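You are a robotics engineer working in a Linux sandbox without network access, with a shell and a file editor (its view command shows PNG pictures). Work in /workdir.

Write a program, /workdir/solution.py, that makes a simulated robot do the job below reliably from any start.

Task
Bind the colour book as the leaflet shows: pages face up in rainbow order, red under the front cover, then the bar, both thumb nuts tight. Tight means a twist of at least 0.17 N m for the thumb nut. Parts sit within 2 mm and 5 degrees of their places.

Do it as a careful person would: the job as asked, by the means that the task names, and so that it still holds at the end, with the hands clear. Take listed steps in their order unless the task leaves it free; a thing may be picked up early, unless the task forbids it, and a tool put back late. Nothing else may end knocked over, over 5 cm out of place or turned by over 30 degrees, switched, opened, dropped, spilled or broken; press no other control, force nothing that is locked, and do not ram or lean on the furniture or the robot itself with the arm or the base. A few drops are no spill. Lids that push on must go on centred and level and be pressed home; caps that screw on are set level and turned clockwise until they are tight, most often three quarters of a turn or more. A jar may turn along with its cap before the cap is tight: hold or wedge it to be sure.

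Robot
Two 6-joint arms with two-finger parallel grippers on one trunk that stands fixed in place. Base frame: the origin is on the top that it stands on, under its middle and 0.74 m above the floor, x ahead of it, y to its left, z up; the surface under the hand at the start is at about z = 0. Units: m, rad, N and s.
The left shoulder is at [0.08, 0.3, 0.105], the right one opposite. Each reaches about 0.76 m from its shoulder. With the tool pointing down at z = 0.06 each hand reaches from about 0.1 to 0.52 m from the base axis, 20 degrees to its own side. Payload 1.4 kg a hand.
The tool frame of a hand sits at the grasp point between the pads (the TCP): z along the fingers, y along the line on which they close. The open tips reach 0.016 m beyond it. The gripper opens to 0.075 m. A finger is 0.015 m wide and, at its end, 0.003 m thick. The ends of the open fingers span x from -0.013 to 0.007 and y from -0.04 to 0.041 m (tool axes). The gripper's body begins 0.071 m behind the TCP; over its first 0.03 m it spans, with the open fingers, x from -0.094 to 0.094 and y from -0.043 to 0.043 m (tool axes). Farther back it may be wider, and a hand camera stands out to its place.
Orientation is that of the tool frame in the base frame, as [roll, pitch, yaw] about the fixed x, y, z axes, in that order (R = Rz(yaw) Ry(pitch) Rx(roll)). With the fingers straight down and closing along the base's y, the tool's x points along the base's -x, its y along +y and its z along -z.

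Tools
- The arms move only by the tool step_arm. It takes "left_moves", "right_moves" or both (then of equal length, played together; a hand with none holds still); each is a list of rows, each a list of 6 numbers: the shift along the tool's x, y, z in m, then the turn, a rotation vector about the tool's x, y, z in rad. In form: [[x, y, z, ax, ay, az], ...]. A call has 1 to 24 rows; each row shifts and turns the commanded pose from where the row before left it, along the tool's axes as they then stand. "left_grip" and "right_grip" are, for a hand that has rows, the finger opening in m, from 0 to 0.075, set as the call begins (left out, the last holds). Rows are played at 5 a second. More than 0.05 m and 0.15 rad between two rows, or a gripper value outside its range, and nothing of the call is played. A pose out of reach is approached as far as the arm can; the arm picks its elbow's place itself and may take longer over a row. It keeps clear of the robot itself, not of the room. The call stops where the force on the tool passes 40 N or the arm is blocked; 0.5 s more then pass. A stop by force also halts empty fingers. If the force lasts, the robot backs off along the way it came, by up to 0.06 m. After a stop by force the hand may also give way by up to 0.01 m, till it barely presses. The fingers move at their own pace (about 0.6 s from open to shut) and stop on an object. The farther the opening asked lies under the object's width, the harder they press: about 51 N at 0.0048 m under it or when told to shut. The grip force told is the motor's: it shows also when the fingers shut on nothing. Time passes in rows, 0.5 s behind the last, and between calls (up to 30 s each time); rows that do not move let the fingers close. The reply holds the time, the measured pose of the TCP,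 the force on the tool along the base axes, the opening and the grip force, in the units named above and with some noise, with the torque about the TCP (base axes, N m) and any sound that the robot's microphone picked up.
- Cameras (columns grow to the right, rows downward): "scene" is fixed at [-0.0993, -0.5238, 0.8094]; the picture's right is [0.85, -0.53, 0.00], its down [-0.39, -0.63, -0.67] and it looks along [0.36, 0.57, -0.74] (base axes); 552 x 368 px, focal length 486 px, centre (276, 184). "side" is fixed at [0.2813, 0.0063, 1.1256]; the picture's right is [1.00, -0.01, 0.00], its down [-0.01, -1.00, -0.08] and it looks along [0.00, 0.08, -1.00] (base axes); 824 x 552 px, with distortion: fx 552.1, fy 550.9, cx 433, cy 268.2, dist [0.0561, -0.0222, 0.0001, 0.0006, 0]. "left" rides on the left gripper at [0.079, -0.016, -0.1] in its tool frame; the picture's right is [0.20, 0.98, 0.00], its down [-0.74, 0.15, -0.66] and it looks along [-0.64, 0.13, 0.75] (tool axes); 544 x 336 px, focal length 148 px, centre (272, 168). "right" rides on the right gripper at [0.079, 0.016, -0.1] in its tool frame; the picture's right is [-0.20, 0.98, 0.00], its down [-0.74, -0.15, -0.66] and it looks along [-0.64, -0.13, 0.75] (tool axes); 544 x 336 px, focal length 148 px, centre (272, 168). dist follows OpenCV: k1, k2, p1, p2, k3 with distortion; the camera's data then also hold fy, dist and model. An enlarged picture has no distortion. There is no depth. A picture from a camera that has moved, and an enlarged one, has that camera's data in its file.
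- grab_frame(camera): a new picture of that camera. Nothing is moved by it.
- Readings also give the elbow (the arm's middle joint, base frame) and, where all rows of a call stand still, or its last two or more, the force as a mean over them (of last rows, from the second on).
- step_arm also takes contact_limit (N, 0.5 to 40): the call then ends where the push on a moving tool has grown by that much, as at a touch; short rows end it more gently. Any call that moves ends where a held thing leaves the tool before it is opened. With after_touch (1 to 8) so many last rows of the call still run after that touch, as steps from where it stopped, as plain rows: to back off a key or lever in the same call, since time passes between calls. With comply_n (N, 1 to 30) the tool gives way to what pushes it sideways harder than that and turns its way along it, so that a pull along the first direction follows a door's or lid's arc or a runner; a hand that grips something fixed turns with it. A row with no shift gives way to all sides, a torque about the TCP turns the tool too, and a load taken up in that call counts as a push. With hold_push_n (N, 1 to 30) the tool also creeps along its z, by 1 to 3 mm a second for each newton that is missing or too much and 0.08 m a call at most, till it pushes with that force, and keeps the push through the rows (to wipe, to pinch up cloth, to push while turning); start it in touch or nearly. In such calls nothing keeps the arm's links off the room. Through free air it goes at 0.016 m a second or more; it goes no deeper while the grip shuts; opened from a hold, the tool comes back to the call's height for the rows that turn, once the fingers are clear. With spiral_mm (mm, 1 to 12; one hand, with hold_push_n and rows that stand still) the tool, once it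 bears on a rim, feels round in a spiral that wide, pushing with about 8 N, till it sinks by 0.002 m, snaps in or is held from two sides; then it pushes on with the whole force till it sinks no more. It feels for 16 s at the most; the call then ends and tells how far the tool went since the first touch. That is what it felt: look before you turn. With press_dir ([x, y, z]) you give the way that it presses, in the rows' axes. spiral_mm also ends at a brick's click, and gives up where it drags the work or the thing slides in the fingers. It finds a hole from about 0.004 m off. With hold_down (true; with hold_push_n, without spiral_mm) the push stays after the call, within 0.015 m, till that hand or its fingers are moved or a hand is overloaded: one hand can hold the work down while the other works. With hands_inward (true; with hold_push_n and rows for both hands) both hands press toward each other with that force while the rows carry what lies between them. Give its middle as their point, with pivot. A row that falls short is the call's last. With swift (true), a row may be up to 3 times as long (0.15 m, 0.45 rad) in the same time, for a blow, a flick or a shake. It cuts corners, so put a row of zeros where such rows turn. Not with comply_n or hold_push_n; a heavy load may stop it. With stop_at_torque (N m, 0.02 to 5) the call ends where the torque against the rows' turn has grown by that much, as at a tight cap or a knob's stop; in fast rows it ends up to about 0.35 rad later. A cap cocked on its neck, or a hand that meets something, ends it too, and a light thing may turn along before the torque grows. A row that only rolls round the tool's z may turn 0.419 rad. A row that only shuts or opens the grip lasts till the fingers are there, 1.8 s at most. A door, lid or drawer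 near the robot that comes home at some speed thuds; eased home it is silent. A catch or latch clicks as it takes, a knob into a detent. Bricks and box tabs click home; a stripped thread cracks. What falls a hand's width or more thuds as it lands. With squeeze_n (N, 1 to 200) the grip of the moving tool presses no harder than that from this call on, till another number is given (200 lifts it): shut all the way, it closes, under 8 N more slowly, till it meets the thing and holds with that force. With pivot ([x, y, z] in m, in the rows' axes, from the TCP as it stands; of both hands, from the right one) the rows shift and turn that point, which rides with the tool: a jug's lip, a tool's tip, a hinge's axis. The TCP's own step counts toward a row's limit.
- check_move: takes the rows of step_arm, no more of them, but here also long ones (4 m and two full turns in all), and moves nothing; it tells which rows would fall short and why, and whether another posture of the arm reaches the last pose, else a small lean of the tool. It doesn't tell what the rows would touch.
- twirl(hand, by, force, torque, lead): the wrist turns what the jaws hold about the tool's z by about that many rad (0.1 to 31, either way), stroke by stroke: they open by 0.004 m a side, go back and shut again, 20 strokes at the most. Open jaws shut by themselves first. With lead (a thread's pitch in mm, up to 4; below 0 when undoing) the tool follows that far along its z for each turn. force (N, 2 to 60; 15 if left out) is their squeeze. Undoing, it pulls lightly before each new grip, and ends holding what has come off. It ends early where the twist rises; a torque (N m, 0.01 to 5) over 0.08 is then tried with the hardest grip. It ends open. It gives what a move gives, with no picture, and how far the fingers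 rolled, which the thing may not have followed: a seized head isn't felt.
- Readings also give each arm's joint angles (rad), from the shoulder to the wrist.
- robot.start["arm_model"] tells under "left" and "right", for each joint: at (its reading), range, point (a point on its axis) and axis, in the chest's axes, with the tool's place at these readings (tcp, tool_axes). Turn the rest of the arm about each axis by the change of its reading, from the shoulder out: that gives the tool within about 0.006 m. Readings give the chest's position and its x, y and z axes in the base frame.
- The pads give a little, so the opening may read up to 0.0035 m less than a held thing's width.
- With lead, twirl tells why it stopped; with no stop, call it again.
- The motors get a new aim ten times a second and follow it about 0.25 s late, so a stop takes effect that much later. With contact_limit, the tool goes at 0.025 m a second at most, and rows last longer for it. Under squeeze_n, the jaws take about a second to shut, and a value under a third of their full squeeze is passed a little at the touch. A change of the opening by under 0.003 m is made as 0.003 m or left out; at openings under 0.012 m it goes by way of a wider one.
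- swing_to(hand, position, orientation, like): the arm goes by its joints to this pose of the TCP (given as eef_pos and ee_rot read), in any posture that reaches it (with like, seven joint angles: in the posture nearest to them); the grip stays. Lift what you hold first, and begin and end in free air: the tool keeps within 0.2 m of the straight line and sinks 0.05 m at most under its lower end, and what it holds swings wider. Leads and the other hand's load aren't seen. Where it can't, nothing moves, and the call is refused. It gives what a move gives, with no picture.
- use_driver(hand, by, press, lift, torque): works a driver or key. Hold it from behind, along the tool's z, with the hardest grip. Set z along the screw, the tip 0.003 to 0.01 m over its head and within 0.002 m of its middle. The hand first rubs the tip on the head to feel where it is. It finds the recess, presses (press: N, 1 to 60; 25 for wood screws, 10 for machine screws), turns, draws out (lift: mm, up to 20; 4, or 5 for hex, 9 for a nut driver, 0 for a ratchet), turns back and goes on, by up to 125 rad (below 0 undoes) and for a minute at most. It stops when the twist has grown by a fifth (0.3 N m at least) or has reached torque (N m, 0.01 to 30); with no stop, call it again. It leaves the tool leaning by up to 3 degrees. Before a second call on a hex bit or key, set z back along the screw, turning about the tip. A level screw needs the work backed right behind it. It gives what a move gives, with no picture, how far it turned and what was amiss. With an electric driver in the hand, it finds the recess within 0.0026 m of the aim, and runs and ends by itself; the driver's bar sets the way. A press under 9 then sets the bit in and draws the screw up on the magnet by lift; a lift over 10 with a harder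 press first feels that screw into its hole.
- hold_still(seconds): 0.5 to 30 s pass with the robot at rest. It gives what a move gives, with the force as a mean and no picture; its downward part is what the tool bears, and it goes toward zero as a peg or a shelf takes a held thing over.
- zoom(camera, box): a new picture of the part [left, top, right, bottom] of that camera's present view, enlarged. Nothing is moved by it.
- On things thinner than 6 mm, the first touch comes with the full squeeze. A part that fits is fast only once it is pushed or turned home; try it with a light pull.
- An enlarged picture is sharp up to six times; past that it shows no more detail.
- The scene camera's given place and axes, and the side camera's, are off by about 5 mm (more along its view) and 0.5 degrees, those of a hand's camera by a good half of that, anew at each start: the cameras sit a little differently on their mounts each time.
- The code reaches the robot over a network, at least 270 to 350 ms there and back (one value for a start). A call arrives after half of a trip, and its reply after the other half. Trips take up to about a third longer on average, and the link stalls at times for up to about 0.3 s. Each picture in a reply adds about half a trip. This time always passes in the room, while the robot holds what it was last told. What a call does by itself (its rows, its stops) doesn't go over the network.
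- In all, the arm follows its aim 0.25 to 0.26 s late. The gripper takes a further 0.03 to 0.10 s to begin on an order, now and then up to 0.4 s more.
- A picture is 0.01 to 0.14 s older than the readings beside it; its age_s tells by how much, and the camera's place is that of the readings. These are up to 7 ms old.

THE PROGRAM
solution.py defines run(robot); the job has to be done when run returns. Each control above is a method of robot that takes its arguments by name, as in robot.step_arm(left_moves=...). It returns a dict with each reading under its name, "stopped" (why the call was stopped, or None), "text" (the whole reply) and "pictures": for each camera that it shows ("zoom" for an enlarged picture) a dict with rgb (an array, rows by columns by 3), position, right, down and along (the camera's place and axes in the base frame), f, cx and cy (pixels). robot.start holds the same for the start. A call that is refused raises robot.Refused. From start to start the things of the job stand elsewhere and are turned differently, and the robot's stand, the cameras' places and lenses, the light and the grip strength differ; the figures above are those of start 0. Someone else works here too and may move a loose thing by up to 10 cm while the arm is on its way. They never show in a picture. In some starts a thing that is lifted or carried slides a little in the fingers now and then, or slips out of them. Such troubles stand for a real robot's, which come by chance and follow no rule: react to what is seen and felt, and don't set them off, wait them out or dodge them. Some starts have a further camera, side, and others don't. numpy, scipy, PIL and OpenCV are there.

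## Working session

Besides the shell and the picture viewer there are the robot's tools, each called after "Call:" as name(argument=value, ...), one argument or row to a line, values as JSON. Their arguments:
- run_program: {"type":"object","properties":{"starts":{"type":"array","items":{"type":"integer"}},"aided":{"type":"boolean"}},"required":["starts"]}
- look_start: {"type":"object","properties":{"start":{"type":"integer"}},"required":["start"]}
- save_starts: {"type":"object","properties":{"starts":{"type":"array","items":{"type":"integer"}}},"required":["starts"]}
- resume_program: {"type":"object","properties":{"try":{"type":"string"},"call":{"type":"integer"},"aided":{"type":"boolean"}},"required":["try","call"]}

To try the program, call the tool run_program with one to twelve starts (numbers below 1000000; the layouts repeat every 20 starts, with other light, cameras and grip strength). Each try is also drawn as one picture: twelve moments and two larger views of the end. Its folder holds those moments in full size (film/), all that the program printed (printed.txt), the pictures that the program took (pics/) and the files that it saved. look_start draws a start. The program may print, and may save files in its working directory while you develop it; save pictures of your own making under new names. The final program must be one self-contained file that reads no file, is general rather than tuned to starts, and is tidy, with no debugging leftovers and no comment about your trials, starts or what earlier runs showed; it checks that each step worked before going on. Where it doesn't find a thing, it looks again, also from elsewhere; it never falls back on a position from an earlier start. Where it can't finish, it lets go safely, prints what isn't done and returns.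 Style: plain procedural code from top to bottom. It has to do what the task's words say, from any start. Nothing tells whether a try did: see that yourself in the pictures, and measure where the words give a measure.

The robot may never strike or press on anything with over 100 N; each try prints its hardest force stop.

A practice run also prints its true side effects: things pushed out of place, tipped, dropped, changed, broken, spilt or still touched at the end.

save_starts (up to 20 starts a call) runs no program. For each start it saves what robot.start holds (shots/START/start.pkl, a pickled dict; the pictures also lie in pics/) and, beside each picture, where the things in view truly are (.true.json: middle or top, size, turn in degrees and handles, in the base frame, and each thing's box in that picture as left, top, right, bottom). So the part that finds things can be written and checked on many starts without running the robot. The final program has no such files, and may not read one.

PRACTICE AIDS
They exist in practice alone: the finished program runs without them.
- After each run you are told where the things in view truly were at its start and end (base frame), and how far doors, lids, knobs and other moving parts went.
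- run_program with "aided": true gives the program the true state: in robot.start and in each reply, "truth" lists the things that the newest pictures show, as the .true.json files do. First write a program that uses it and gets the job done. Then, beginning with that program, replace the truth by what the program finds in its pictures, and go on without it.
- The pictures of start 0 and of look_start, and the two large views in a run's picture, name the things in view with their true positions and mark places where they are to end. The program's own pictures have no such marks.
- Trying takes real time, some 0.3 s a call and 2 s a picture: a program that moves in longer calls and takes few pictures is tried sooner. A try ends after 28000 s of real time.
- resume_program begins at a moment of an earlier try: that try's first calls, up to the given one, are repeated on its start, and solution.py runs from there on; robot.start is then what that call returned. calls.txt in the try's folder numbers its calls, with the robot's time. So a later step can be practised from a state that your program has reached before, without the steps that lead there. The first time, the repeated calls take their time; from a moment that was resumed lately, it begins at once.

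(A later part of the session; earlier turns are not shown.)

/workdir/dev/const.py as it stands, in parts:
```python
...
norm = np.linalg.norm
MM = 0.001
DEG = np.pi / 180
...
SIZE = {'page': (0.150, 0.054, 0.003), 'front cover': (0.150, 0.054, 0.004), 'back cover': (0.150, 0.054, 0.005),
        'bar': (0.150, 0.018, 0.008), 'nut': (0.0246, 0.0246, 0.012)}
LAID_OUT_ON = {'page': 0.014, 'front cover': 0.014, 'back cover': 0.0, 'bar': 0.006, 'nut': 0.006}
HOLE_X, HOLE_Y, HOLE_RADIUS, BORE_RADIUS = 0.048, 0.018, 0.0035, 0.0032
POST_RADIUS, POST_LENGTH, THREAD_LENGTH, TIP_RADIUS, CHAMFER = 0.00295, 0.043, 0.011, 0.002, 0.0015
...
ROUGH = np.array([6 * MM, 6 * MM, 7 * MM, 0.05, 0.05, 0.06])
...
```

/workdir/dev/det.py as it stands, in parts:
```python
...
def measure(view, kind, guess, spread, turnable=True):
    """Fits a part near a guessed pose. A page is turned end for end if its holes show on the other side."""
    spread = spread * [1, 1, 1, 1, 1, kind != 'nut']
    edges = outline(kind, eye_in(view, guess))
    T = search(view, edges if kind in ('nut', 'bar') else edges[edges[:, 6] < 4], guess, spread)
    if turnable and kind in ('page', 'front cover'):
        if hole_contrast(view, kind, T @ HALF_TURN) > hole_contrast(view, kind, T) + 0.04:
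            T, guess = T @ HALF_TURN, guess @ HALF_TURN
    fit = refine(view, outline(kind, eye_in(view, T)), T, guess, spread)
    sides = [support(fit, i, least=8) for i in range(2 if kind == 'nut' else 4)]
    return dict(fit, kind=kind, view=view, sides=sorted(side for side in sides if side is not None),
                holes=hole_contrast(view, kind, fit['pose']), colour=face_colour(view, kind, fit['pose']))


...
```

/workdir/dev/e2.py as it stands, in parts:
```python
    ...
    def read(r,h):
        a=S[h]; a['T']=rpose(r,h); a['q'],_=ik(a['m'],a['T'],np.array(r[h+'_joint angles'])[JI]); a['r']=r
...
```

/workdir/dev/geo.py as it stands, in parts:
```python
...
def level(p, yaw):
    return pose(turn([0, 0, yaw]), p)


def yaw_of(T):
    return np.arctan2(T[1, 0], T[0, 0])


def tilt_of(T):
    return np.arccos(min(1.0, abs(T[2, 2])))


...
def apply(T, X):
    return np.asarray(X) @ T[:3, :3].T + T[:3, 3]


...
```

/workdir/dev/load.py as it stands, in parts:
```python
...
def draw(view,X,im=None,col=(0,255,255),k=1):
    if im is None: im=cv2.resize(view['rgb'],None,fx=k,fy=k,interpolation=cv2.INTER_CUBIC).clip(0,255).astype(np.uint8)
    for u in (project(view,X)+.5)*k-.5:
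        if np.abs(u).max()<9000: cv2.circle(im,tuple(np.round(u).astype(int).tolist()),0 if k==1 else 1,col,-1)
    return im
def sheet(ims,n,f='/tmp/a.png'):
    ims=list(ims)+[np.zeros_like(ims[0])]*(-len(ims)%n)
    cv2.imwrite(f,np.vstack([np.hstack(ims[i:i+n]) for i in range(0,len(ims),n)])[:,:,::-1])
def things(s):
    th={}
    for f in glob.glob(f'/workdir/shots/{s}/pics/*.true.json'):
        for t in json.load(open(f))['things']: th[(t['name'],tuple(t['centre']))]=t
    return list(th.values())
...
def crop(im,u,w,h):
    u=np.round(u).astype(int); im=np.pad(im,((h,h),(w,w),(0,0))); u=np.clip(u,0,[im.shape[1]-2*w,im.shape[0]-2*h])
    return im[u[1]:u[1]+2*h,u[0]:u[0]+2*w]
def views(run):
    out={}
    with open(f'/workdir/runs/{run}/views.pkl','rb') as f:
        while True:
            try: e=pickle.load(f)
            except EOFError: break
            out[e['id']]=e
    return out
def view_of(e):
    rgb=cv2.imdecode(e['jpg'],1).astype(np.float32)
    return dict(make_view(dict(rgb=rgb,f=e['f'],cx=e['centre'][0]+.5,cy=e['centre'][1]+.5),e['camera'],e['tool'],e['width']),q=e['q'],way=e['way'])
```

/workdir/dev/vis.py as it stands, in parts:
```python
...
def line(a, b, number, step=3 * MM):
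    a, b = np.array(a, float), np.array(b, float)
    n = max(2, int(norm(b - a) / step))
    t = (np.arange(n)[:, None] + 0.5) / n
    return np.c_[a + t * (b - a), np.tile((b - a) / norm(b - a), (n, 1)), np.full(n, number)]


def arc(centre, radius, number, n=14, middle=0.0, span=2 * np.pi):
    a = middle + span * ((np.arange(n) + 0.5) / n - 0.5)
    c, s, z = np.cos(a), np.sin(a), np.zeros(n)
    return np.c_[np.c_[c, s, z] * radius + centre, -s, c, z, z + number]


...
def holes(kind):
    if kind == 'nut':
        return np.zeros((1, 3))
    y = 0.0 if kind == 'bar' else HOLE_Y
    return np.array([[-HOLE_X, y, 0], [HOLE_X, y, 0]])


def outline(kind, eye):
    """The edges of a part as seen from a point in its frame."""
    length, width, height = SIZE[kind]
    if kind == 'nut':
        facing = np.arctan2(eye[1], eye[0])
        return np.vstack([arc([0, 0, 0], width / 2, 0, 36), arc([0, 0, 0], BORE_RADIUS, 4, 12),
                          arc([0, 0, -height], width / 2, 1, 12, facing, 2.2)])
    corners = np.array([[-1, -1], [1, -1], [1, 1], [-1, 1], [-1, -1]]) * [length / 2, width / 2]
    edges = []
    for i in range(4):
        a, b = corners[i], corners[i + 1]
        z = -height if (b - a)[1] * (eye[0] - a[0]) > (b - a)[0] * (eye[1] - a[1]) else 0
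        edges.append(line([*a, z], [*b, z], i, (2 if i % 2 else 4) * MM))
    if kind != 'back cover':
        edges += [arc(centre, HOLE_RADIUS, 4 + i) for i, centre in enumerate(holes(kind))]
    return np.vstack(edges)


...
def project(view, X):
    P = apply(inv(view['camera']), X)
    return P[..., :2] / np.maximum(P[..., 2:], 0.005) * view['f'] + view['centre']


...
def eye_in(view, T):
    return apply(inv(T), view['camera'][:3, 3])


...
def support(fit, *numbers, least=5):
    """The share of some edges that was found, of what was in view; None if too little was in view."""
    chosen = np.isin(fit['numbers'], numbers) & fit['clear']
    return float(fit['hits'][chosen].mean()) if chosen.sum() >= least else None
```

```bash
cd /workdir; cat dev/hand.py; cat dev/trace.py
```

```text
# ---------------------------------------------------------------- taking and putting down

def lowest_finger(T, width):
    return apply(T, np.vstack(finger_outline(width)))[:, 2].min()


def grasps(kind, most_lean):
    """Poses of the tool on a part, in the part's frame, the better ones first."""
    for lean in np.arange(0, most_lean + 1, 5) * DEG:
        tool = pointing_down(lean)
        tool = shift(z=-GRIP_DEPTH[kind] - lowest_finger(tool, 0)) @ tool
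        for way_round in (np.eye(4), HALF_TURN):
            yield way_round @ tool


def choose_grasp(arm, kind, part, goal, most_lean):
    """A grasp with which the arm reaches a part both where it is and where it is to go, or None."""
    for grasp in grasps(kind, most_lean):
        for end in (goal, goal @ HALF_TURN)[:1 + (kind == 'bar')]:
            if room_at(arm, part @ grasp, end @ grasp) > 0.1:
                return grasp
    return None


def holding(arm):
    """Whether the load is still between the fingers."""
    if arm['load'] is not None and abs(arm['width'] - SIZE[arm['load']['kind']][1] + MM) > 0.004:
        arm['load'] = None
    return arm['load'] is not None


def load_of(arm):
    return tool_of(arm) @ arm['load']['pose']


def check_load(arm, more=np.zeros((0, 3))):
    """Measures how the load sits in the hand. Gives the view, or None if the load is gone or can't be made out."""
    if not holding(arm):
        return None
    load = arm['load']
    view = look(arm, np.vstack([solid_of(load['kind'], load_of(arm)), more]))
    for spread in (NEAR, NEAR * [4, 1, 2, 2, 6, 2]):
        fit = measure(view, load['kind'], view['tool'] @ load['pose'], spread, turnable=False)
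        if sound(fit):
            load['pose'] = inv(view['tool']) @ fit['pose']
            return view
    return None


def pick(arm, world, name, grasp):
    """Looks at a part once more, takes it and lifts it. A part that isn't there is struck from the world."""
    kind, opening = kind_of(name), {arm['hand'] + '_grip': min(OPEN, SIZE[kind_of(name)][1] + 0.025)}
    for _ in range(3):
        part = world[name]
        if not travel(arm, shift(z=HOVER) @ part @ grasp, **opening):
            return False
        fit = inspect(arm, kind, part, ROUGH)
        if not (sound(fit) and is_part(fit, world, name)):
            del world[name]
            return False
        world[name] = resting(fit['pose'])
        if norm(gap(world[name], part) * [1, 1, 1, 0.1, 0.1, 0.1]) < 0.012:
            break
    else:
        return False
    tool = world[name] @ grasp
    move(arm, tool, step=0.012, learn=False)
    short = tool_of(arm)[2, 3] - tool[2, 3]
    if short > 1.2 * MM:
        lower_shoulder(arm, min(short, 2 * MM))
    grip(arm, 0, 5, squeeze_n=SQUEEZE)
    arm['load'] = dict(kind=kind, pose=inv(tool) @ world[name])
    if holding(arm):
        rise(arm)
    if check_load(arm) is None:
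        set_back(arm, world[name])
        return False
    return True


def let_go(arm):
    """Opens the fingers and draws them up."""
    width = OPEN if arm['load'] is None else min(OPEN, SIZE[arm['load']['kind']][1] + 0.016)
    arm['load'] = None
    grip(arm, width)
    rise(arm)


def set_back(arm, place):
    """Puts the load down, if there is one, so that neither it nor the fingers go lower than its underside there."""
    if holding(arm):
        tool = place @ inv(arm['load']['pose'])
        floor = place[2, 3] - SIZE[arm['load']['kind']][2]
        travel(arm, shift(z=max(0, floor - lowest_finger(tool, arm['width'])) + 0.5 * MM) @ tool, learn=False)
    let_go(arm)


def clearance(points, T, low, high):
    """How far some points stay outside a rectangle."""
    xy = apply(inv(T), points)[:, :2]
    return np.maximum(np.subtract(low, xy), xy - high).max(1).min()


def free_spots(world, name):
    """Places for a part on the bare table between the arms, the better ones first."""
    kind = kind_of(name)
    length, width, height = SIZE[kind]
    ground = np.array([[x, y, 0] for x in np.linspace(-length / 2, length / 2, 7) for y in (-width / 2, width / 2)]
                      + [[0, -0.042, 0], [0, 0.042, 0]])
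    hand = np.array([[x, y, 0] for x in (-0.125, -0.06, 0, 0.095) for y in (-0.045, 0, 0.045)])
    taken = [(T, (-0.165, -0.042), (0.085, 0.042)) for T in world['boards']]
    for other in LAYERS + NUTS + ['book']:
        if other in world and other != name:
            half = np.array(SIZE['back cover' if other == 'book' else kind_of(other)][:2]) / 2
            taken.append((world[other], -half, half))
    spots = []
    for x in np.arange(0.15, 0.3, 0.015):
        for y in np.arange(-0.06, 0.14, 0.015):
            for yaw in np.arange(-90, 91, 15) * DEG:
                spot = level([x, y, height], yaw)
                room = min([clearance(apply(spot, ground), *zone) for zone in taken]
                           + [norm(apply(spot, hand)[:, :2], axis=1).min() - 0.05])
                if room > 0.005:
                    spots.append((min(room, 0.025) - 0.01 * abs(yaw) - 0.01 * abs(y - 0.04), spot))
    return [spot for _, spot in sorted(spots, key=lambda entry: -entry[0])]


def relay(arms, world, name, arm, goal):
    """Moves a part to a free spot from which an arm can take it to its goal."""
    kind = kind_of(name)
    spots = free_spots(world, name)[:150]
    for helper in sorted(arms, key=lambda other: distance(tool_of(other, other['zero']), world[name])):
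        if choose_grasp(helper, kind, world[name], world[name], 25) is None:
            continue
        for spot in spots:
            grasp = choose_grasp(helper, kind, world[name], spot, 25)
            if grasp is not None and choose_grasp(arm, kind, spot, goal, 10) is not None:
                for other in arms:
                    if other is not helper:
                        park(other)
                if pick(helper, world, name, grasp):
                    set_back(helper, spot)
                    world[name] = spot
                return True
    return False


def fetch(arms, world, name, arm, goal):
    """Gets a part into an arm's hand, with a grasp that reaches its goal."""
    for _ in range(8):
        last = world.get(name, world['last seen'].get(name))
        world['last seen'][name] = last
        if name not in world and not find(arms, world, name, last):
            return False
        grasp = choose_grasp(arm, kind_of(name), world[name], goal, 10)
        if grasp is None:
            if not relay(arms, world, name, arm, goal):
                return False
            continue
        for other in arms:
            if other is not arm:
                park(other)
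        if pick(arm, world, name, grasp):
            return True
    return False


# ---------------------------------------------------------------- threading parts on the posts

def mouths_of(arm):
    """Where the load's holes open on its underside."""
    kind = arm['load']['kind']
    return apply(load_of(arm), holes(kind) - [0, 0, SIZE[kind][2]])


def tool_over(arm, book, height, post=0):
    """The tool's pose that holds the load on the posts' axes, its underside at some height over the back cover."""
    return seat(book, arm['load']['kind'], height, post) @ inv(arm['load']['pose'])


def book_under(arm, book):
    """The pose of the book as the load on its posts tells it."""
    return level([*mouths_of(arm).mean(0)[:2], book[2, 3]], yaw_of(load_of(arm))) @ shift(y=-HOLE_Y)


def sight_posts(arm, world):
    """Holds the load beside the posts and measures both. Gives the book's pose, or None."""
    load = arm['load']
    for _ in range(3):
        held, book = load['pose'].copy(), world['book']
        over, side = tool_over(arm, book, POST_LENGTH + 0.004), -ASIDE * book[:3, 1]
        travel(arm, shift(*2 * side) @ shift(z=0.008) @ over, shift(*side) @ over)
        view = check_load(arm, tips_of(book))
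        if view is None:
            return None
        if norm(gap(load['pose'], held) * [1, 1, 1, 0.05, 0.05, 0.05]) > 0.002:
            continue
        fit = measure_posts(past_load(arm, view), book, np.array([2.5 * MM, 2.5 * MM, 0.8 * MM, 0.003, 0.003, 0.005]))
        if max(fit['found']) < 0.5:
            return None
        world['book'] = on_table(fit['pose'])
        if distance(world['book'], book) < 0.003:
            return upright(fit['pose'])
    return None


def tip_through_hole(arm, book):
    """The book's pose, corrected by where the nearer post's tip shows through its hole."""
    near = norm(tips_of(book) - (tool_of(arm) @ mount_of(arm))[:3, 3], axis=1).argmin()
    view = through_hole(look(arm, mouths_of(arm)[[near]]), arm['load']['kind'], load_of(arm), near)
    fit = measure_posts(view, book, np.array([1.5 * MM, 1.5 * MM, 0, 0, 0, 0]), [near])
    return fit['pose'] if fit['found'][near] > 0.7 else book


def tips_in_holes(arm, book):
    """The book's pose by the tips that stand in the load's holes; None unless both do."""
    view = check_load(arm)
    if view is None:
        return None
    fit = measure_posts(view, book_under(arm, book), np.array([0.8 * MM, 0.8 * MM, 0.4 * MM, 0.002, 0.002, 0.01]))
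    return upright(fit['pose']) if min(fit['found']) > 0.4 else None


def align(arm, book, sight, depth, posts=(0, 1)):
    """Creeps till the load's holes would just meet the posts, some depth under their tips, if the shoulder lowered
    them. Gives the book's pose as last seen, or None."""
    wrist, aim, way = slice(3, 4 + len(posts)), arm['q'], np.full(6, np.nan)
    for attempt in range(14):
        book = sight(arm, book)
        if book is None:
            return None
        tool, J, mouths = tool_of(arm), forward(arm, arm['q'])[1], mouths_of(arm)
        rates = np.array([(carried(tool[:3, 3], mouth) @ J)[:3] for mouth in mouths])
        slant = rates[:, :2, 1] / rates[:, 2:, 1]
        offset = tips_of(book)[list(posts)] - [0, 0, depth] - mouths
        miss, spare = offset[:, :2] - slant * offset[:, 2:], -offset[:, 2].max() - CLEARANCE
        if norm(miss, axis=1).max() < (0.3 + 0.025 * attempt) * MM and spare < 2 * MM:
            break
        effect = (rates[:, :2] - slant[..., None] * rates[:, 2:]).reshape(-1, 6)[:, wrist]
        change = np.zeros(6)
        change[wrist] = np.linalg.lstsq(effect, miss.ravel(), rcond=None)[0]
        shifts = np.abs(change[wrist]) * np.abs(effect).max(0)
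        change[wrist] *= (shifts >= min(0.2 * MM, shifts.max())) * (spare > 0.4 * MM - CLEARANCE)
        change[1] = spare / -J[2, 1] * (not -MM < spare < 1.3 * MM)
        aim = np.where(np.sign(change) == way, aim, edge_of_friction(arm, np.sign(change)))
        way = np.sign(change)
        aim = aim + way * np.maximum(np.abs(change), LEAST_CREEP)
        arm['way'] = np.where(way == 0, arm['way'], way)
        if not command(arm, [aim]):
            return None
    return book


def pass_rim(arm, book, sight, depth, tries):
    """Gets the load's holes past a rim of the posts. Gives the book's pose, or None."""
    for _ in range(tries):
        book = align(arm, book, sight, depth)
        if book is None:
            return None
        rim = tips_of(book)[0, 2] - depth
        if not lower_shoulder(arm, mouths_of(arm)[:, 2].max() - rim + 0.004) or check_load(arm) is None:
            return None
        if mouths_of(arm)[:, 2].max() < rim - 0.0018:
            return book
    return None


def slide_on(arm, world, book):
    """Lowers the load over the tips, the steps under the threads and the shanks, till it is just over the stack."""
    move(arm, tool_over(arm, book, POST_LENGTH + CLEARANCE + 0.5 * MM), step=0.006)
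    book = pass_rim(arm, book, tip_through_hole, 0, 2)
    if book is None:
        return False
    book = book_under(arm, book)
    move(arm, tool_over(arm, book, POST_LENGTH - THREAD_LENGTH + CLEARANCE), step=0.004, learn=False)
    book = pass_rim(arm, book, tips_in_holes, THREAD_LENGTH, 6)
    if book is None:
        return False
    book, floor = book_under(arm, book), stack_height(world)
    overhang = book[2, 3] + floor - lowest_finger(tool_over(arm, book, floor), arm['width'])
    end = floor + max(0, overhang + 0.3 * MM)
    move(arm, tool_over(arm, book, end), step=0.005, learn=False)
    return check_load(arm) is not None and mouths_of(arm)[:, 2].max() < book[2, 3] + end + 0.004


def add_layer(arms, world, name):
    """Threads a part on the posts and checks that it lies flat on the stack."""
    arm, kind = arms[0], kind_of(name)
    for _ in range(12):
        if 'book' not in world and not find(arms if arm['load'] is None else [arm], world, 'book', world['last seen'].get('book')):
            return False
        goal = seat(world['book'], kind, stack_height(world))
        if not holding(arm):
            if not fetch(arms, world, name, arm, goal):
                return False
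        load = arm['load']
        load['pose'] = max((load['pose'], load['pose'] @ HALF_TURN)[:1 + (kind == 'bar')],
                           key=lambda held: room_at(arm, goal @ inv(held)))
        book = sight_posts(arm, world)
        if book is not None and slide_on(arm, world, book):
            book = book_under(arm, world['book'])
            let_go(arm)
            world['stack'].append(name)
            del world[name]
            fits = inspect_book(arm, world, book)
            if fits:
                world['book'] = on_table(fits[1]['pose'])
            return fits is not None
        if holding(arm):
            rise(arm)
            if book is None:
                world['last seen']['book'] = world.pop('book')
        if not holding(arm):
            world['last seen'][name] = tool_of(arm)
            del world[name]
            let_go(arm)
    return False


def run(robot):
    arms = [make_arm(robot, 'left'), make_arm(robot, 'right')]
    world = {'stack': [], 'nuts on': [], 'last seen': {}, 'colours': dict(HUE_AND_SATURATION)}
    for arm in arms[::-1]:
        survey(arm, world)
    name_marks(arms, world)
    for name in LAYERS:
        if not add_layer(arms, world, name):
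            print('Not done:', name)
            break
    for arm in arms:
        park(arm)


# ---- development tracing
import pickle, time
np.set_printoptions(precision=1, suppress=True, linewidth=220)
_T = dict(depth=0, clock=0, call=0, f=open('trace.txt', 'w'), pic=0)
def _say(*a): print('%4d %5.0f' % (_T['call'], _T['clock']), ' ' * _T['depth'], *a, file=_T['f'], flush=True)
def _p(T): return '(%.1f %.1f %.1f y%.1f t%.1f)' % (*T[:3, 3] * 1e3, yaw_of(T) / DEG, tilt_of(T) / DEG)
def _s(x):
    if isinstance(x, dict):
        if 'hand' in x: return x['hand'][0].upper()
        if 'sides' in x: return 'fit[%s %s s%s h%.2f hs%s c(%.0f %.2f %.2f)]' % (x['kind'], _p(x['pose']), [round(v, 2) for v in x['sides']], x['holes'], '%.2f' % (support(x, 4, 5) or 0), *x['colour'])
        if 'found' in x: return 'posts[%s %s n%s]' % (_p(x['pose']), [round(v, 2) for v in x['found']], [int((x['clear'] & (x['numbers'] % 2 == i)).sum()) for i in (0, 1)])
        if 'rgb' in x: return 'v%s' % x.get('id')
        return ''
    if isinstance(x, np.ndarray): return _p(x) if x.shape == (4, 4) else str(x * 1e3) if x.size <= 6 and x.ndim == 1 else ''
    if isinstance(x, (list, tuple)): return '[' + ' '.join(_s(v) for v in x[:9]) + ']'
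    if callable(x): return ''
    if isinstance(x, float): return '%.4f' % x
    return str(x)
def _wrap(name, enter=False, after=None, args=True):
    f = globals()[name]
    def g(*a, **k):
        text = ' '.join(_s(v) for v in a) if args else ''
        if enter: _say('>', name, text); _T['depth'] += 1
        try: r = f(*a, **k)
        finally: _T['depth'] -= enter
        _say('<' if enter else ' ', name, '' if enter else text, '=', _s(r), after(r, *a) if after else '')
        return r
    globals()[name] = g
class _Robot:
    def __init__(s, robot): s.r = robot; s.start = robot.start; s.Refused = robot.Refused
    def __getattr__(s, n):
        def call(**k):
            r = getattr(s.r, n)(**k); _T['call'] += 1; _T['clock'] = r.get('clock', _T['clock']); _T['last'] = r
            if r.get('stopped'): _say('STOP', n, r['stopped'])
            if 'sound' in r['text']: _say('SOUND', [l for l in r['text'].split('\n') if 'sound' in l])
            if n == 'twirl': _say('TWIRL', k, [l for l in r['text'].split('\n') if not l.startswith(('left_', 'right_', 'chest', 'clock'))])
            return r
        return call
_look = look
def look(arm, *a, **k):
    v = _look(arm, *a, **k); v['id'] = _T['call']
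    ok, jpg = cv2.imencode('.jpg', v['rgb'].astype(np.uint8), [cv2.IMWRITE_JPEG_QUALITY, 97, cv2.IMWRITE_JPEG_SAMPLING_FACTOR, cv2.IMWRITE_JPEG_SAMPLING_FACTOR_444])
    with open('views.pkl', 'ab') as f:
        pickle.dump(dict(id=v['id'], jpg=jpg, camera=v['camera'], tool=v['tool'], f=v['f'], centre=v['centre'], width=arm['width'], load=arm['load'], q=v['q'], way=v['way'], hand=arm['hand']), f)
    return v
def _force(arm): return np.array(_T['last'].get(arm['hand'] + '_ft_force', [0, 0, 0]))
def _z(r, arm, *a): return ('z %s' % (mouths_of(arm)[:, 2] * 1e3) if arm['load'] else 'tool %s' % _p(tool_of(arm))) + ' F%s' % _force(arm)
for _n in ('survey', 'scan', 'find', 'pick', 'relay', 'fetch', 'add_layer', 'sight_posts', 'slide_on', 'pass_rim', 'inspect_book', 'set_back', 'add_nut', 'screw_on', 'set_on', 'tighten'):
    if _n in globals(): _wrap(_n, True)
_wrap('measure'); _wrap('measure_posts'); _wrap('set_aim')
_wrap('calibrate_mount', after=lambda r, arm: gap(arm['mount'], arm['given mount'])[:3] * 1e3)
_wrap('calibrate', after=lambda r, arm, *a: (len(arm['sightings']), (arm['errors'] * 1e3).round().astype(int).tolist()))
_wrap('name_marks', args=False, after=lambda r, arms, w: ' '.join(k + _p(v) for k, v in w.items() if isinstance(v, np.ndarray)))
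_wrap('check_load', after=lambda r, arm, *a: arm['load'] and _p(inv(pointing_down()) @ arm['load']['pose']) + ' w%.1f ' % (arm['width'] * 1e3) + _z(r, arm))
for _n in ('lower_shoulder',): _wrap(_n, after=_z)
def _m(r, arm, *a): return '' if r is None else 'M %s' % ((mouths_of(arm) - tips_of(r)[:len(mouths_of(arm))]).ravel() * 1e3)
for _n in ('tip_through_hole', 'tips_in_holes'): _wrap(_n, after=_m, args=False)
_wrap('move', after=lambda r, arm, *a: (gap(tool_of(arm), a[-1]) * 1e3, _force(arm)))
_wrap('travel', after=lambda r, arm, *a: gap(tool_of(arm), a[-1]) * 1e3)
_run = run
def run(robot):
    try: _run(_Robot(robot))
    except Exception:
        import traceback; _say(traceback.format_exc()); print(traceback.format_exc()[-600:])
```

View /workdir/start0/pics/000_side.png

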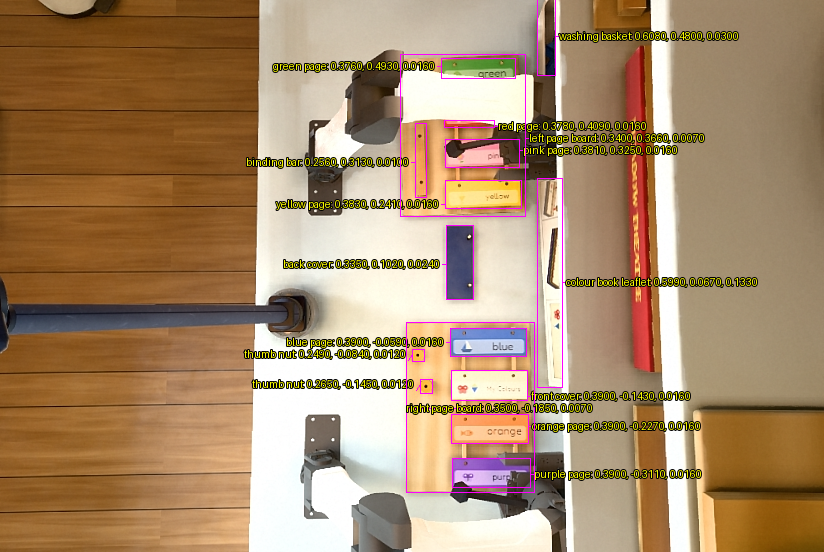

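```bash
cd /workdir; ls runs; ls runs/017_start3; cat dev/load.py; cat dev/stat.py; tail -5 runs/017_start3/calls.txt | cut -c1-300; cat start0/pics/000_side.true.json 2>/dev/null | head -c 1500; ls shots | head -30; nproc
```

```text
002_start1
003_start3
004_start3
005_start3
005_start4
006_start0
006_start1
006_start3
006_start8
007_start0
007_start3
007_start8
008_start0
008_start3
009_start0
009_start3
009_start5
010_start0
011_start0
011_start11
011_start3
012_start0
012_start3
013_start0
013_start3
013_start5
014_start0
014_start11
014_start3
014_start8
015_start3
016_start3
017_start11
017_start3
017_start8
calls.txt
film
film.png
pics
printed.txt
solution.py
trace.txt
views.pkl
import pickle, json, glob, time
for _f in ('const','geo','vis','det','arm'): exec(open(f'/workdir/dev/{_f}.py').read())
np.set_printoptions(precision=3,suppress=True,linewidth=200)
def rpose(r,h): return pose(Rotation.from_euler('xyz',r[h+'_ee_rot']).as_matrix(),r[h+'_eef_pos'])
def draw(view,X,im=None,col=(0,255,255),k=1):
    if im is None: im=cv2.resize(view['rgb'],None,fx=k,fy=k,interpolation=cv2.INTER_CUBIC).clip(0,255).astype(np.uint8)
    for u in (project(view,X)+.5)*k-.5:
        if np.abs(u).max()<9000: cv2.circle(im,tuple(np.round(u).astype(int).tolist()),0 if k==1 else 1,col,-1)
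    return im
def sheet(ims,n,f='/tmp/a.png'):
    ims=list(ims)+[np.zeros_like(ims[0])]*(-len(ims)%n)
    cv2.imwrite(f,np.vstack([np.hstack(ims[i:i+n]) for i in range(0,len(ims),n)])[:,:,::-1])
def things(s):
    th={}
    for f in glob.glob(f'/workdir/shots/{s}/pics/*.true.json'):
        for t in json.load(open(f))['things']: th[(t['name'],tuple(t['centre']))]=t
    return list(th.values())
def start_of(s): return pickle.load(open(f'/workdir/shots/{s}/start.pkl','rb'))
def review(e,width=0.053):
    v=e['view']; p=dict(rgb=v['rgb'],f=v['f'],cx=v['centre'][0]+.5,cy=v['centre'][1]+.5)
    return make_view(p,v['camera'],v['tool'],e.get('width',width))
def crop(im,u,w,h):
    u=np.round(u).astype(int); im=np.pad(im,((h,h),(w,w),(0,0))); u=np.clip(u,0,[im.shape[1]-2*w,im.shape[0]-2*h])
    return im[u[1]:u[1]+2*h,u[0]:u[0]+2*w]
def views(run):
    out={}
    with open(f'/workdir/runs/{run}/views.pkl','rb') as f:
        while True:
            try: e=pickle.load(f)
            except EOFError: break
            out[e['id']]=e
    return out
def view_of(e):
    rgb=cv2.imdecode(e['jpg'],1).astype(np.float32)
    return dict(make_view(dict(rgb=rgb,f=e['f'],cx=e['centre'][0]+.5,cy=e['centre'][1]+.5),e['camera'],e['tool'],e['width']),q=e['q'],way=e['way'])
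import sys,re,glob
for run in sys.argv[1:]:
  for d in sorted(glob.glob(f'/workdir/runs/{run}*')):
    out=[];n=0
    for l in open(d+'/trace.txt'):
        w=l.split()
        if len(w)<3: continue
        if '> add_layer' in l or '> add_nut' in l: out.append('\n %s@%s/%s:'%(re.sub(r'.*\] +','',l).split()[0],w[0],w[1]))
        elif w[2] in('tip_through_hole','tips_in_holes'): n+=1; k=w[2]=='tips_in_holes'; out+=['(blind)'] if ' None' in l else []
        elif w[2]=='lower_shoulder' and n: out.append('%s%d'%('L' if k else 'T',n)); n=0
        elif '< slide_on' in l: out.append('ok' if 'True' in l else 'FAIL'); n=0
        elif '< sight_posts' in l and 'None' in l: out.append('NOSIGHT')
        elif '> relay' in l: out.append('relay')
        elif '> find' in l: out.append('FIND')
        elif '< pick' in l and 'False' in l: out.append('NOPICK')
        elif w[2] in('STOP','SOUND'): out.append(' '.join(w[2:8]))
    print(d.split('/')[-1],' '.join(out))
786 1098.2 s step_arm
787 1100.1 s step_arm
788 1100.4 s zoom
789 1106.3 s step_arm
790 1107.5 s step_arm
0
1
10
11
12
13
14
15
16
17
18
19
2
3
4
5
6
7
8
9
2
```

```bash
cd /workdir; for s in 3 11 8; do grep -h "name_marks" runs/017_start$s/trace.txt | cut -c1-600; grep " calibrate " runs/017_start$s/trace.txt | sed -n '6p;12p'; tail -8 runs/017_start$s/trace.txt | cut -c1-250; done; python3 - <<'E'
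exec(open('dev/load.py').read())
for s in range(20):
    th=things(s)
    print(s,[(t['centre'],t.get('turn')) for t in th if t['name']=='back cover'],[t['centre'] for t in th if 'nut' in t['name']], [t['centre'] for t in th if 'leaflet' in t['name']])
print([t for t in things(3) if 'nut' in t['name'] or 'leaflet' in t['name'] or 'basket' in t['name']])
E
```

```text
  92   116    name_marks  = None book(330.9 -3.4 5.0 y-91.3 t0.0) bar(225.7 209.4 14.0 y-89.5 t0.0) first nut(264.6 -243.0 18.0 y0.0 t0.0) red page(350.3 303.3 17.0 y0.6 t0.0) pink page(351.5 219.0 17.0 y0.5 t0.0) blue page(390.5 -156.9 17.0 y-0.1 t0.0) orange page(390.0 -325.8 17.0 y-0.1 t0.0) green page(349.9 388.1 17.0 y0.5 t0.0) yellow page(351.3 134.6 17.0 y0.6 t0.0) purple page(389.5 -410.4 17.0 y-0.0 t0.0) front cover(389.9 -241.5 18.0 y-0.1 t0.0)
  46    48     calibrate R = None (18, [-10, 15, 7, 9, -10, 102, -3, 0, 0, -1, -2, -1, 4, -1, -2, 2, -21, 2, 0, 0, 0, 0, 3, 3])
  91   106     calibrate L = None (20, [16, 7, 1, 33, 33, -37, -3, -2, 0, -1, -3, -1, 4, 0, -5, 5, -12, -12, 0, 0, 0, 1, -3, 2])
 785  1096   < slide_on  = True 
 787  1100     move L (341.7 8.7 80.0 y90.9 t1.2) = True (array([ 0.1,  0.5, -1.2,  4.6,  0.2,  0. ]), array([-1.3,  0.8, -4.5]))
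 787  1100   > inspect_book L  (323.2 7.0 5.0 y-89.1 t0.0)
 788  1100      measure v788 front cover (323.2 7.0 30.0 y-89.1 t0.0) [ 3.  3.  2. 30. 30. 30.] = fit[front cover (324.4 8.1 33.6 y-89.2 t0.4) s[0.09, 0.91, 0.97, 0.99] h0.00 hs0.34 c(30 0.64 0.84)] 
 788  1100      measure_posts v788 (324.4 8.1 8.6 y-89.2 t0.0) [ 1.   1.   0.7  6.   6.  10. ] [0 1] = posts[(323.5 8.5 7.4 y-89.1 t0.3) [0.73, 0.91] n[52, 40]] 
 788  1100   < inspect_book  = [fit[front cover (324.4 8.1 33.6 y-89.2 t0.4) s[0.09, 0.91, 0.97, 0.99] h0.00 hs0.34 c(30 0.64 0.84)] posts[(323.5 8.5 7.4 y-89.1 t0.3) [0.73, 0.91] n[52, 40]]] 
 788  1100  < add_layer  = True 
 790  1108    travel L (295.6 409.7 120.0 y-155.0 t5.7) = True [-2.4 -0.4  1.1 -0.1  0.3 -0.9]
 101   123    name_marks  = None book(295.4 207.1 5.0 y-91.3 t0.0) bar(215.9 421.8 14.0 y-89.0 t0.0) first nut(215.9 24.6 18.0 y-0.0 t0.0) orange page(336.8 -120.7 17.0 y0.7 t0.0) yellow page(341.4 343.1 17.0 y0.9 t0.0) purple page(337.7 -205.2 17.0 y0.7 t0.0) pink page(340.3 428.1 17.0 y0.8 t0.0) blue page(341.3 40.8 17.0 y0.1 t0.0) red page(338.9 512.5 17.0 y0.8 t0.0) front cover(335.7 -36.4 18.0 y0.6 t0.0)
  44    48     calibrate R = None (15, [-5, 10, 17, 22, -17, 11, -3, -1, 0, -2, -3, -1, 5, -1, 0, -2, -11, 10, 0, 0, 0, 2, 2, -1])
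 100   111     calibrate L = None (19, [6, 15, -4, -13, 27, 34, -3, -1, 0, -1, -4, -1, -1, -1, -1, 0, -13, 2, 0, 0, 0, -6, -6, -1])
 581   839   < slide_on  = True 
 583   843     move L (298.4 210.7 80.0 y87.2 t2.7) = True (array([-0.4,  0.4,  0.2,  1.6, -2.6,  0.1]), array([-0.6,  0.4, -4.2]))
 583   843   > inspect_book L  (280.2 212.3 5.0 y-92.9 t0.0)
 584   843      measure v584 front cover (280.2 212.3 30.0 y-92.9 t0.0) [ 3.  3.  2. 30. 30. 30.] = fit[front cover (279.4 214.3 35.6 y-93.1 t3.5) s[0.74, 0.96, 0.98, 0.99] h0.18 hs0.40 c(31 0.67 0.78)] 
 584   843      measure_posts v584 (279.4 214.3 10.6 y-93.1 t0.0) [ 1.   1.   0.7  6.   6.  10. ] [0 1] = posts[(279.0 214.4 10.7 y-92.9 t0.2) [0.93, 0.53] n[52, 40]] 
 584   843   < inspect_book  = [fit[front cover (279.4 214.3 35.6 y-93.1 t3.5) s[0.74, 0.96, 0.98, 0.99] h0.18 hs0.40 c(31 0.67 0.78)] posts[(279.0 214.4 10.7 y-92.9 t0.2) [0.93, 0.53] n[52, 40]]] 
 584   843  < add_layer  = True 
 585   849    travel L (295.5 410.0 120.0 y-155.0 t5.7) = True [-2.1  0.2 -0.4 -2.1  4.5 -6.6]
 102   120    name_marks  = None book(352.5 75.3 5.0 y-91.3 t0.0) bar(272.8 316.7 14.0 y-90.3 t0.0) first nut(260.1 -137.1 18.0 y-0.0 t0.0) second nut(267.8 -77.6 18.0 y0.0 t0.0) front cover(392.3 -147.3 18.0 y-0.6 t0.0) red page(399.4 408.8 17.0 y-0.5 t0.0) blue page(393.3 -62.8 17.0 y-0.6 t0.0) purple page(390.4 -316.6 17.0 y-0.6 t0.0) orange page(391.1 -232.2 17.0 y-0.6 t0.0) green page(399.8 493.2 17.0 y-0.5 t0.0) yellow page(397.1 239.8 17.0 y-0.4 t0.0) pink page(400.4 322.9 17.0 y-0.2 t0.0)
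  49    48     calibrate R = None (21, [-7, 19, -1, -13, -28, 5, -3, -1, 0, -2, -3, -1, 1, -1, -1, 3, -17, -6, 1, 0, 0, 4, 8, 2])
 101   111     calibrate L = None (15, [6, 12, -8, -30, 15, 37, -4, 0, 0, -2, -3, -1, -3, 0, -2, -3, -17, 8, 0, 0, 0, -1, -1, 0])
 994  1320       check_load L = v994 (1.4 -0.3 -7.8 y0.2 t1.8) w17.0 z [41.2 40.7] F[0 0 0]
 994  1320       measure_posts v994 (356.4 73.2 5.2 y-89.5 t0.0) [ 0.8  0.8  0.4  2.   2.  10. ] = posts[(356.3 72.8 5.1 y-89.1 t0.0) [0.62, 0.34] n[52, 40]] 
 994  1320       tips_in_holes  = None 
 994  1320    < pass_rim  = None 
 994  1320   < slide_on  = False 
 995  1322     move L (374.8 74.5 80.0 y90.2 t2.2) = True (array([ 0.7,  0.2,  0.6,  1.8, -0.2, -1. ]), array([-2.9,  3. , -5.1]))
 995  1322  < add_layer  = False 
 996  1328    travel L (295.8 409.9 120.0 y-155.0 t5.7) = True [-0.7  2.3  1.2  8.8  5.3 -5.8]
0 [([0.335, 0.102, 0.024], None)] [[0.249, -0.084, 0.012], [0.265, -0.145, 0.012]] [[0.599, 0.067, 0.133]]
1 [([0.35, 0.19, 0.024], None)] [[0.265, 0.025, 0.012], [0.265, -0.045, 0.012]] [[0.598, 0.099, 0.133]]
2 [([0.338, -0.015, 0.024], None)] [[0.265, -0.175, 0.012], [0.265, -0.245, 0.012]] []
3 [([0.337, 0.001, 0.024], None)] [[0.265, -0.175, 0.012], [0.265, -0.245, 0.012]] []
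4 [([0.342, -0.018, 0.024], None)] [[0.265, -0.175, 0.012], [0.265, -0.245, 0.012]] []
5 [([0.347, -0.005, 0.024], None)] [[0.265, -0.175, 0.012], [0.249, -0.254, 0.012]] []
6 [([0.35, -0.01, 0.024], None)] [[0.265, -0.175, 0.012], [0.285, -0.244, 0.012]] []
7 [([0.335, 0.079, 0.024], None)] [[0.268, -0.08, 0.012], [0.279, -0.153, 0.012]] []
8 [([0.348, 0.075, 0.024], None)] [[0.266, -0.079, 0.012], [0.259, -0.138, 0.012]] [[0.601, 0.081, 0.133]]
9 [([0.344, 0.106, 0.024], None)] [[0.261, -0.088, 0.012], [0.265, -0.145, 0.012]] []
10 [([0.335, 0.079, 0.024], None)] [[0.265, -0.075, 0.012], [0.265, -0.145, 0.012]] []
11 [([0.294, 0.207, 0.024], None)] [[0.215, 0.025, 0.012], [0.232, -0.055, 0.012]] [[0.57, 0.199, 0.133]]
12 [([0.341, 0.099, 0.024], None)] [[0.279, -0.071, 0.012], [0.265, -0.145, 0.012]] [[0.611, 0.101, 0.133]]
13 [([0.338, 0.097, 0.024], None)] [[0.265, -0.075, 0.012], [0.265, -0.145, 0.012]] [[0.6, 0.1, 0.133]]
14 [([0.346, -0.002, 0.024], None)] [[0.265, -0.175, 0.012], [0.265, -0.245, 0.012]] []
15 [([0.342, 0.103, 0.024], None)] [[0.277, -0.08, 0.012], [0.277, -0.15, 0.012]] [[0.607, 0.099, 0.133]]
16 [([0.342, 0.086, 0.024], None)] [[0.265, -0.075, 0.012], [0.265, -0.145, 0.012]] [[0.61, 0.081, 0.133]]
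17 [([0.292, 0.024, 0.024], None)] [[0.215, -0.125, 0.012], [0.215, -0.195, 0.012]] []
18 [([0.336, 0.078, 0.024], None)] [[0.249, -0.07, 0.012], [0.265, -0.145, 0.012]] []
19 [([0.344, -0.015, 0.024], None)] [[0.265, -0.175, 0.012], [0.265, -0.245, 0.012]] []
[{'name': 'thumb nut', 'centre': [0.265, -0.175, 0.012], 'size': [0.025, 0.025, 0.012], 'yaw': 180.0, 'tilt': 0, 'foot_top_z': [0.006, 0.018]}, {'name': 'thumb nut', 'centre': [0.265, -0.245, 0.012], 'size': [0.025, 0.025, 0.012], 'yaw': 180.0, 'tilt': 0, 'foot_top_z': [0.006, 0.018]}, {'name': 'washing basket', 'centre': [0.608, 0.38, 0.03], 'size': [0.3, 0.216, 0.06], 'yaw': -90.0, 'tilt': 0, 'foot_top_z': [0.0, 0.06], 'box': [222, 166, 389, 249]}]
```

```bash
cd /workdir; python3 - <<'E'
import re
p='dev/vis.py'; s=open(p).read()
old=s[s.index("    if kind == 'nut':\n        facing"):s.index("    corners = np.array([[-1, -1]")]
new='''    if kind == 'nut':
        corners = arc([0, 0, 0], width / 2, 0, NUT_FLATS)[:, :3]
        edges = [arc([0, 0, 0], BORE_RADIUS, 4, 12)]
        for a, b in zip(corners, np.roll(corners, -1, axis=0)):
            edges.append(line(a, b, 0, 2 * MM))
            if (eye - (a + b) / 2) @ (a + b) > 0.2 * norm(eye[:2]) * width:
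                edges.append(line(a - [0, 0, height], b - [0, 0, height], 1, 2 * MM))
        return np.vstack(edges)
'''
s=s.replace(old,new); open(p,'w').write(s)
p='dev/const.py'; s=open(p).read()
s=s.replace("'nut': (0.0246, 0.0246, 0.012)","'nut': (0.025, 0.025, 0.012)").replace("BORE_RADIUS = 0.048, 0.018, 0.0035, 0.0032","BORE_RADIUS, NUT_FLATS = 0.048, 0.018, 0.0035, 0.0032, 12")
open(p,'w').write(s)
p='dev/det.py'; s=open(p).read()
s=s.replace("    spread = spread * [1, 1, 1, 1, 1, kind != 'nut']\n","    spread = np.r_[spread[:5], 0.2] if kind == 'nut' else spread\n")
open(p,'w').write(s)
E
grep -n "nut" runs/017_start3/trace.txt | cut -c1-230 | head -40
```

```text
5:   3     3   > scan R  [page bar nut]
16:   8     3      measure v4 nut (263.0 -254.7 12.0 y0.0 t0.0) [ 6.  6.  7. 50. 50. 60.] = fit[nut (262.0 -255.6 18.8 y-0.0 t3.1) s[0.99, 0.99] h0.61 hs1.00 c(34 0.32 0.97)] 
17:   9     3      measure v9 nut (262.0 -255.6 18.8 y-0.0 t3.1) [ 6.  6.  7. 50. 50. 60.] = fit[nut (262.0 -255.5 17.8 y0.0 t1.7) s[0.79, 0.85] h0.61 hs1.00 c(33 0.29 0.96)] 
18:   9     3      measure v4 nut (255.0 -184.7 12.0 y0.0 t0.0) [ 6.  6.  7. 50. 50. 60.] = fit[nut (254.9 -184.2 12.9 y0.0 t2.5) s[0.98] h0.00 hs0.00 c(32 0.26 0.97)] 
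19:   9     3   < scan  = [fit[page (377.7 -155.3 14.7 y6.1 t1.9) s[0.89, 0.96, 0.99, 1.0] h0.55 hs0.89 c(217 0.61 0.71)] fit[page (396.0 -323.6 18.6 y6.3 t1.6) s[0.95, 0.99, 0.99, 1.0] h0.38 hs0.99 c(28 0.91 0.87)] fit[front cove
22:  10    11   > scan R  [page bar nut]
37:  15    11      measure v11 nut (406.1 -280.4 12.0 y0.0 t0.0) [ 6.  6.  7. 50. 50. 60.] = fit[nut (416.1 -279.4 24.7 y-0.0 t0.4) s[0.44, 0.5] h0.01 hs0.50 c(33 0.58 0.69)] 
38:  15    11      measure v11 nut (416.1 -364.4 12.0 y0.0 t0.0) [ 6.  6.  7. 50. 50. 60.] = fit[nut (429.6 -366.1 26.4 y-0.0 t1.8) s[0.6, 0.66] h-0.02 hs0.12 c(32 0.59 0.60)] 
39:  16    11      measure v16 nut (429.6 -366.1 26.4 y-0.0 t1.8) [ 6.  6.  7. 50. 50. 60.] = fit[nut (431.1 -361.4 25.0 y-0.2 t7.6) s[0.34, 0.34] h-0.04 hs0.16 c(33 0.54 0.76)] 
40:  16    11      measure v11 nut (313.1 -373.4 12.0 y0.0 t0.0) [ 6.  6.  7. 50. 50. 60.] = fit[nut (312.9 -374.7 16.4 y-0.0 t1.3) s[0.26, 0.52] h-0.01 hs0.24 c(30 0.50 0.69)] 
44:  17    19   > scan R  [page bar nut]
56:  21    19      measure v18 nut (269.0 -246.1 12.0 y0.0 t0.0) [ 6.  6.  7. 50. 50. 60.] = fit[nut (265.4 -246.3 19.3 y0.0 t2.0) s[0.93, 0.98] h0.61 hs1.00 c(37 0.30 1.00)] 
57:  22    19      measure v22 nut (265.4 -246.3 19.3 y0.0 t2.0) [ 6.  6.  7. 50. 50. 60.] = fit[nut (266.1 -246.1 17.9 y0.0 t3.4) s[0.33, 0.76] h0.58 hs1.00 c(33 0.28 1.00)] 
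58:  22    19      measure v18 nut (269.0 -173.1 12.0 y0.0 t0.0) [ 6.  6.  7. 50. 50. 60.] = fit[nut (268.2 -174.3 14.8 y-0.1 t4.0) s[0.88, 0.97] h0.64 hs1.00 c(36 0.37 1.00)] 
59:  23    19      measure v23 nut (268.2 -174.3 14.8 y-0.1 t4.0) [ 6.  6.  7. 50. 50. 60.] = fit[nut (265.5 -176.3 20.4 y-0.0 t0.4) s[0.32, 0.74] h0.59 hs0.83 c(33 0.33 0.97)] 
63:  24    29   > scan R  [page bar nut]
74:  29    29      measure v25 nut (268.6 -170.1 12.0 y0.0 t0.0) [ 6.  6.  7. 50. 50. 60.] = fit[nut (268.7 -170.1 12.2 y-0.0 t2.2) s[0.98, 0.98] h0.54 hs1.00 c(41 0.75 0.99)] 
75:  30    29      measure v30 nut (268.7 -170.1 12.2 y-0.0 t2.2) [ 6.  6.  7. 50. 50. 60.] = fit[nut (264.3 -173.0 21.1 y-0.0 t0.5) s[0.38, 0.96] h0.52 hs1.00 c(41 0.64 1.00)] 
76:  30    29      measure v25 nut (268.6 -243.1 12.0 y0.0 t0.0) [ 6.  6.  7. 50. 50. 60.] = fit[nut (265.2 -242.8 18.3 y-0.0 t3.0) s[0.95, 0.96] h0.59 hs1.00 c(41 0.36 1.00)] 
77:  31    29      measure v31 nut (265.2 -242.8 18.3 y-0.0 t3.0) [ 6.  6.  7. 50. 50. 60.] = fit[nut (265.9 -242.9 16.9 y0.0 t4.8) s[0.57, 0.65] h0.59 hs1.00 c(33 0.33 0.92)] 
81:  32    38   > scan R  [page bar nut]
98:  37    38      measure v33 nut (265.2 -248.2 12.0 y0.0 t0.0) [ 6.  6.  7. 50. 50. 60.] = fit[nut (265.0 -248.2 12.4 y0.0 t2.5) s[0.8, 0.97] h0.60 hs0.99 c(44 0.82 0.70)] 
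99:  38    38      measure v38 nut (265.0 -248.2 12.4 y0.0 t2.5) [ 6.  6.  7. 50. 50. 60.] = fit[nut (264.0 -243.1 19.5 y0.0 t0.4) s[0.48, 0.94] h0.45 hs0.99 c(44 0.79 0.76)] 
100:  38    38      measure v33 nut (266.2 -176.2 12.0 y0.0 t0.0) [ 6.  6.  7. 50. 50. 60.] = fit[nut (264.7 -173.2 19.6 y0.0 t1.9) s[0.91, 0.98] h0.63 hs1.00 c(34 0.32 0.94)] 
101:  39    38      measure v39 nut (264.7 -173.2 19.6 y0.0 t1.9) [ 6.  6.  7. 50. 50. 60.] = fit[nut (264.9 -173.9 17.9 y0.1 t3.9) s[0.49, 0.73] h0.62 hs1.00 c(32 0.28 0.97)] 
102:  39    38      measure v33 nut (556.2 -118.2 12.0 y0.0 t0.0) [ 6.  6.  7. 50. 50. 60.] = fit[nut (556.8 -117.8 11.1 y-0.0 t0.7) s[0.11, 0.82] h0.15 hs0.40 c(14 0.65 0.54)] 
103:  39    38      measure v33 nut (425.2 105.8 12.0 y0.0 t0.0) [ 6.  6.  7. 50. 50. 60.] = fit[nut (424.0 104.7 12.7 y-0.0 t1.2) s[0.45, 0.68] h-0.08 hs0.20 c(33 0.56 0.68)] 
104:  40    38      measure v40 nut (424.0 104.7 12.7 y-0.0 t1.2) [ 6.  6.  7. 50. 50. 60.] = fit[nut (424.1 107.1 12.5 y0.0 t1.7) s[0.17, 0.42] h-0.11 hs0.32 c(33 0.57 0.82)] 
105:  40    38   < scan  = [fit[page (390.7 -159.0 16.2 y-0.5 t0.1) s[0.99, 0.99, 0.99, 1.0] h0.56 hs0.89 c(216 0.64 0.59)] fit[back cover (339.3 2.6 3.9 y-90.6 t0.9) s[0.94, 0.99, 0.99, 1.0] h0.38 hs0.00 c(230 0.33 0.34)] fit[pag
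108:  41    48   > scan R  [page bar nut]
121:  45    48      measure v42 nut (456.7 -204.4 12.0 y0.0 t0.0) [ 6.  6.  7. 50. 50. 60.] = fit[nut (457.4 -197.9 11.5 y0.0 t0.4) s[0.5, 0.52] h-0.01 hs0.11 c(33 0.54 0.80)] 
122:  46    48      measure v46 nut (457.4 -197.9 11.5 y0.0 t0.4) [ 6.  6.  7. 50. 50. 60.] = fit[nut (456.0 -198.0 13.0 y0.0 t1.7) s[0.22, 0.43] h-0.02 hs0.15 c(33 0.51 0.93)] 
123:  46    48      measure v42 nut (456.7 -197.4 12.0 y0.0 t0.0) [ 6.  6.  7. 50. 50. 60.] = fit[nut (457.1 -197.8 11.8 y0.0 t0.4) s[0.41, 0.52] h-0.01 hs0.14 c(33 0.54 0.80)] 
132:  50    62   > scan L  [page bar nut]
145:  56    62      measure v51 nut (300.4 170.6 12.0 y0.0 t0.0) [ 6.  6.  7. 50. 50. 60.] = fit[nut (299.8 171.3 13.8 y0.0 t0.9) s[0.37, 0.51] h-0.04 hs0.21 c(31 0.50 0.79)] 
146:  56    62      measure v51 nut (324.4 260.6 12.0 y0.0 t0.0) [ 6.  6.  7. 50. 50. 60.] = fit[nut (327.6 261.2 15.1 y-0.0 t0.2) s[0.48, 0.57] h0.00 hs0.06 c(31 0.52 0.68)] 
147:  57    62      measure v57 nut (327.6 261.2 15.1 y-0.0 t0.2) [ 6.  6.  7. 50. 50. 60.] = fit[nut (328.5 260.8 12.0 y0.0 t3.1) s[0.17, 0.36] h0.01 hs0.04 c(33 0.48 0.77)] 
148:  57    62      measure v51 nut (400.4 176.6 12.0 y0.0 t0.0) [ 6.  6.  7. 50. 50. 60.] = fit[nut (405.1 177.8 14.4 y-0.0 t0.5) s[0.46, 0.64] h-0.06 hs0.31 c(33 0.68 0.57)] 
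149:  58    62      measure v58 nut (405.1 177.8 14.4 y-0.0 t0.5) [ 6.  6.  7. 50. 50. 60.] = fit[nut (398.2 176.4 13.0 y0.0 t3.1) s[0.12, 0.35] h-0.02 hs0.06 c(33 0.53 0.81)] 
153:  59    71   > scan L  [page bar nut]
```

```bash
cd /workdir; cat > /tmp/t1.py <<'E'
exec(open('/workdir/dev/load.py').read())
V=views('017_start3'); ims=[]
for i,p in ((9,(262,-255.6,18.8)),(22,(265.4,-246.3,19.3)),(23,(268.2,-174.3,14.8)),(30,(268.7,-170.1,12.2)),(31,(265.2,-242.8,18.3)),(38,(265,-248.2,12.4)),(39,(264.7,-173.2,19.6))):
    v=view_of(V[i]); t=time.time()
    f=measure(v,'nut',level(np.array(p)*MM,0),ROUGH)
    print(i,f['pose'][:3,3]*1e3,round(yaw_of(f['pose'])/DEG,1),round(tilt_of(f['pose'])/DEG,1),np.round(f['sides'],2),support(f,4),round(time.time()-t,2))
    e=outline('nut',eye_in(v,f['pose']))
    im=draw(v,apply(f['pose'],e[:,:3])); ims.append(cv2.resize(crop(im,project(v,f['pose'][:3,3])+[0,15],110,110),None,fx=1.5,fy=1.5))
sheet(ims,4)
E
python3 /tmp/t1.py
```

```text
9 [ 261.726 -255.785   20.508] 5.4 1.4 [0.63 0.66] 0.995245635509491 0.06
22 [ 266.03  -246.146   18.002] 2.4 4.4 [0.65 0.7 ] 0.9963446259498596 0.06
23 [ 264.291 -177.348   23.095] 3.3 0.8 [0.32 0.59] 0.9958711266517639 0.06
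30 [ 263.939 -173.207   21.944] 7.7 0.2 [0.45 0.88] 0.9959773421287537 0.05
31 [ 262.722 -242.716   23.049] 13.2 0.9 [0.23 0.77] 0.9955928325653076 0.05
38 [ 263.718 -241.72    21.421] -9.8 0.9 [0.62 0.81] 0.9935253262519836 0.06
39 [ 264.709 -173.564   18.895] 1.6 3.6 [0.32 0.71] 0.9961881041526794 0.05
```

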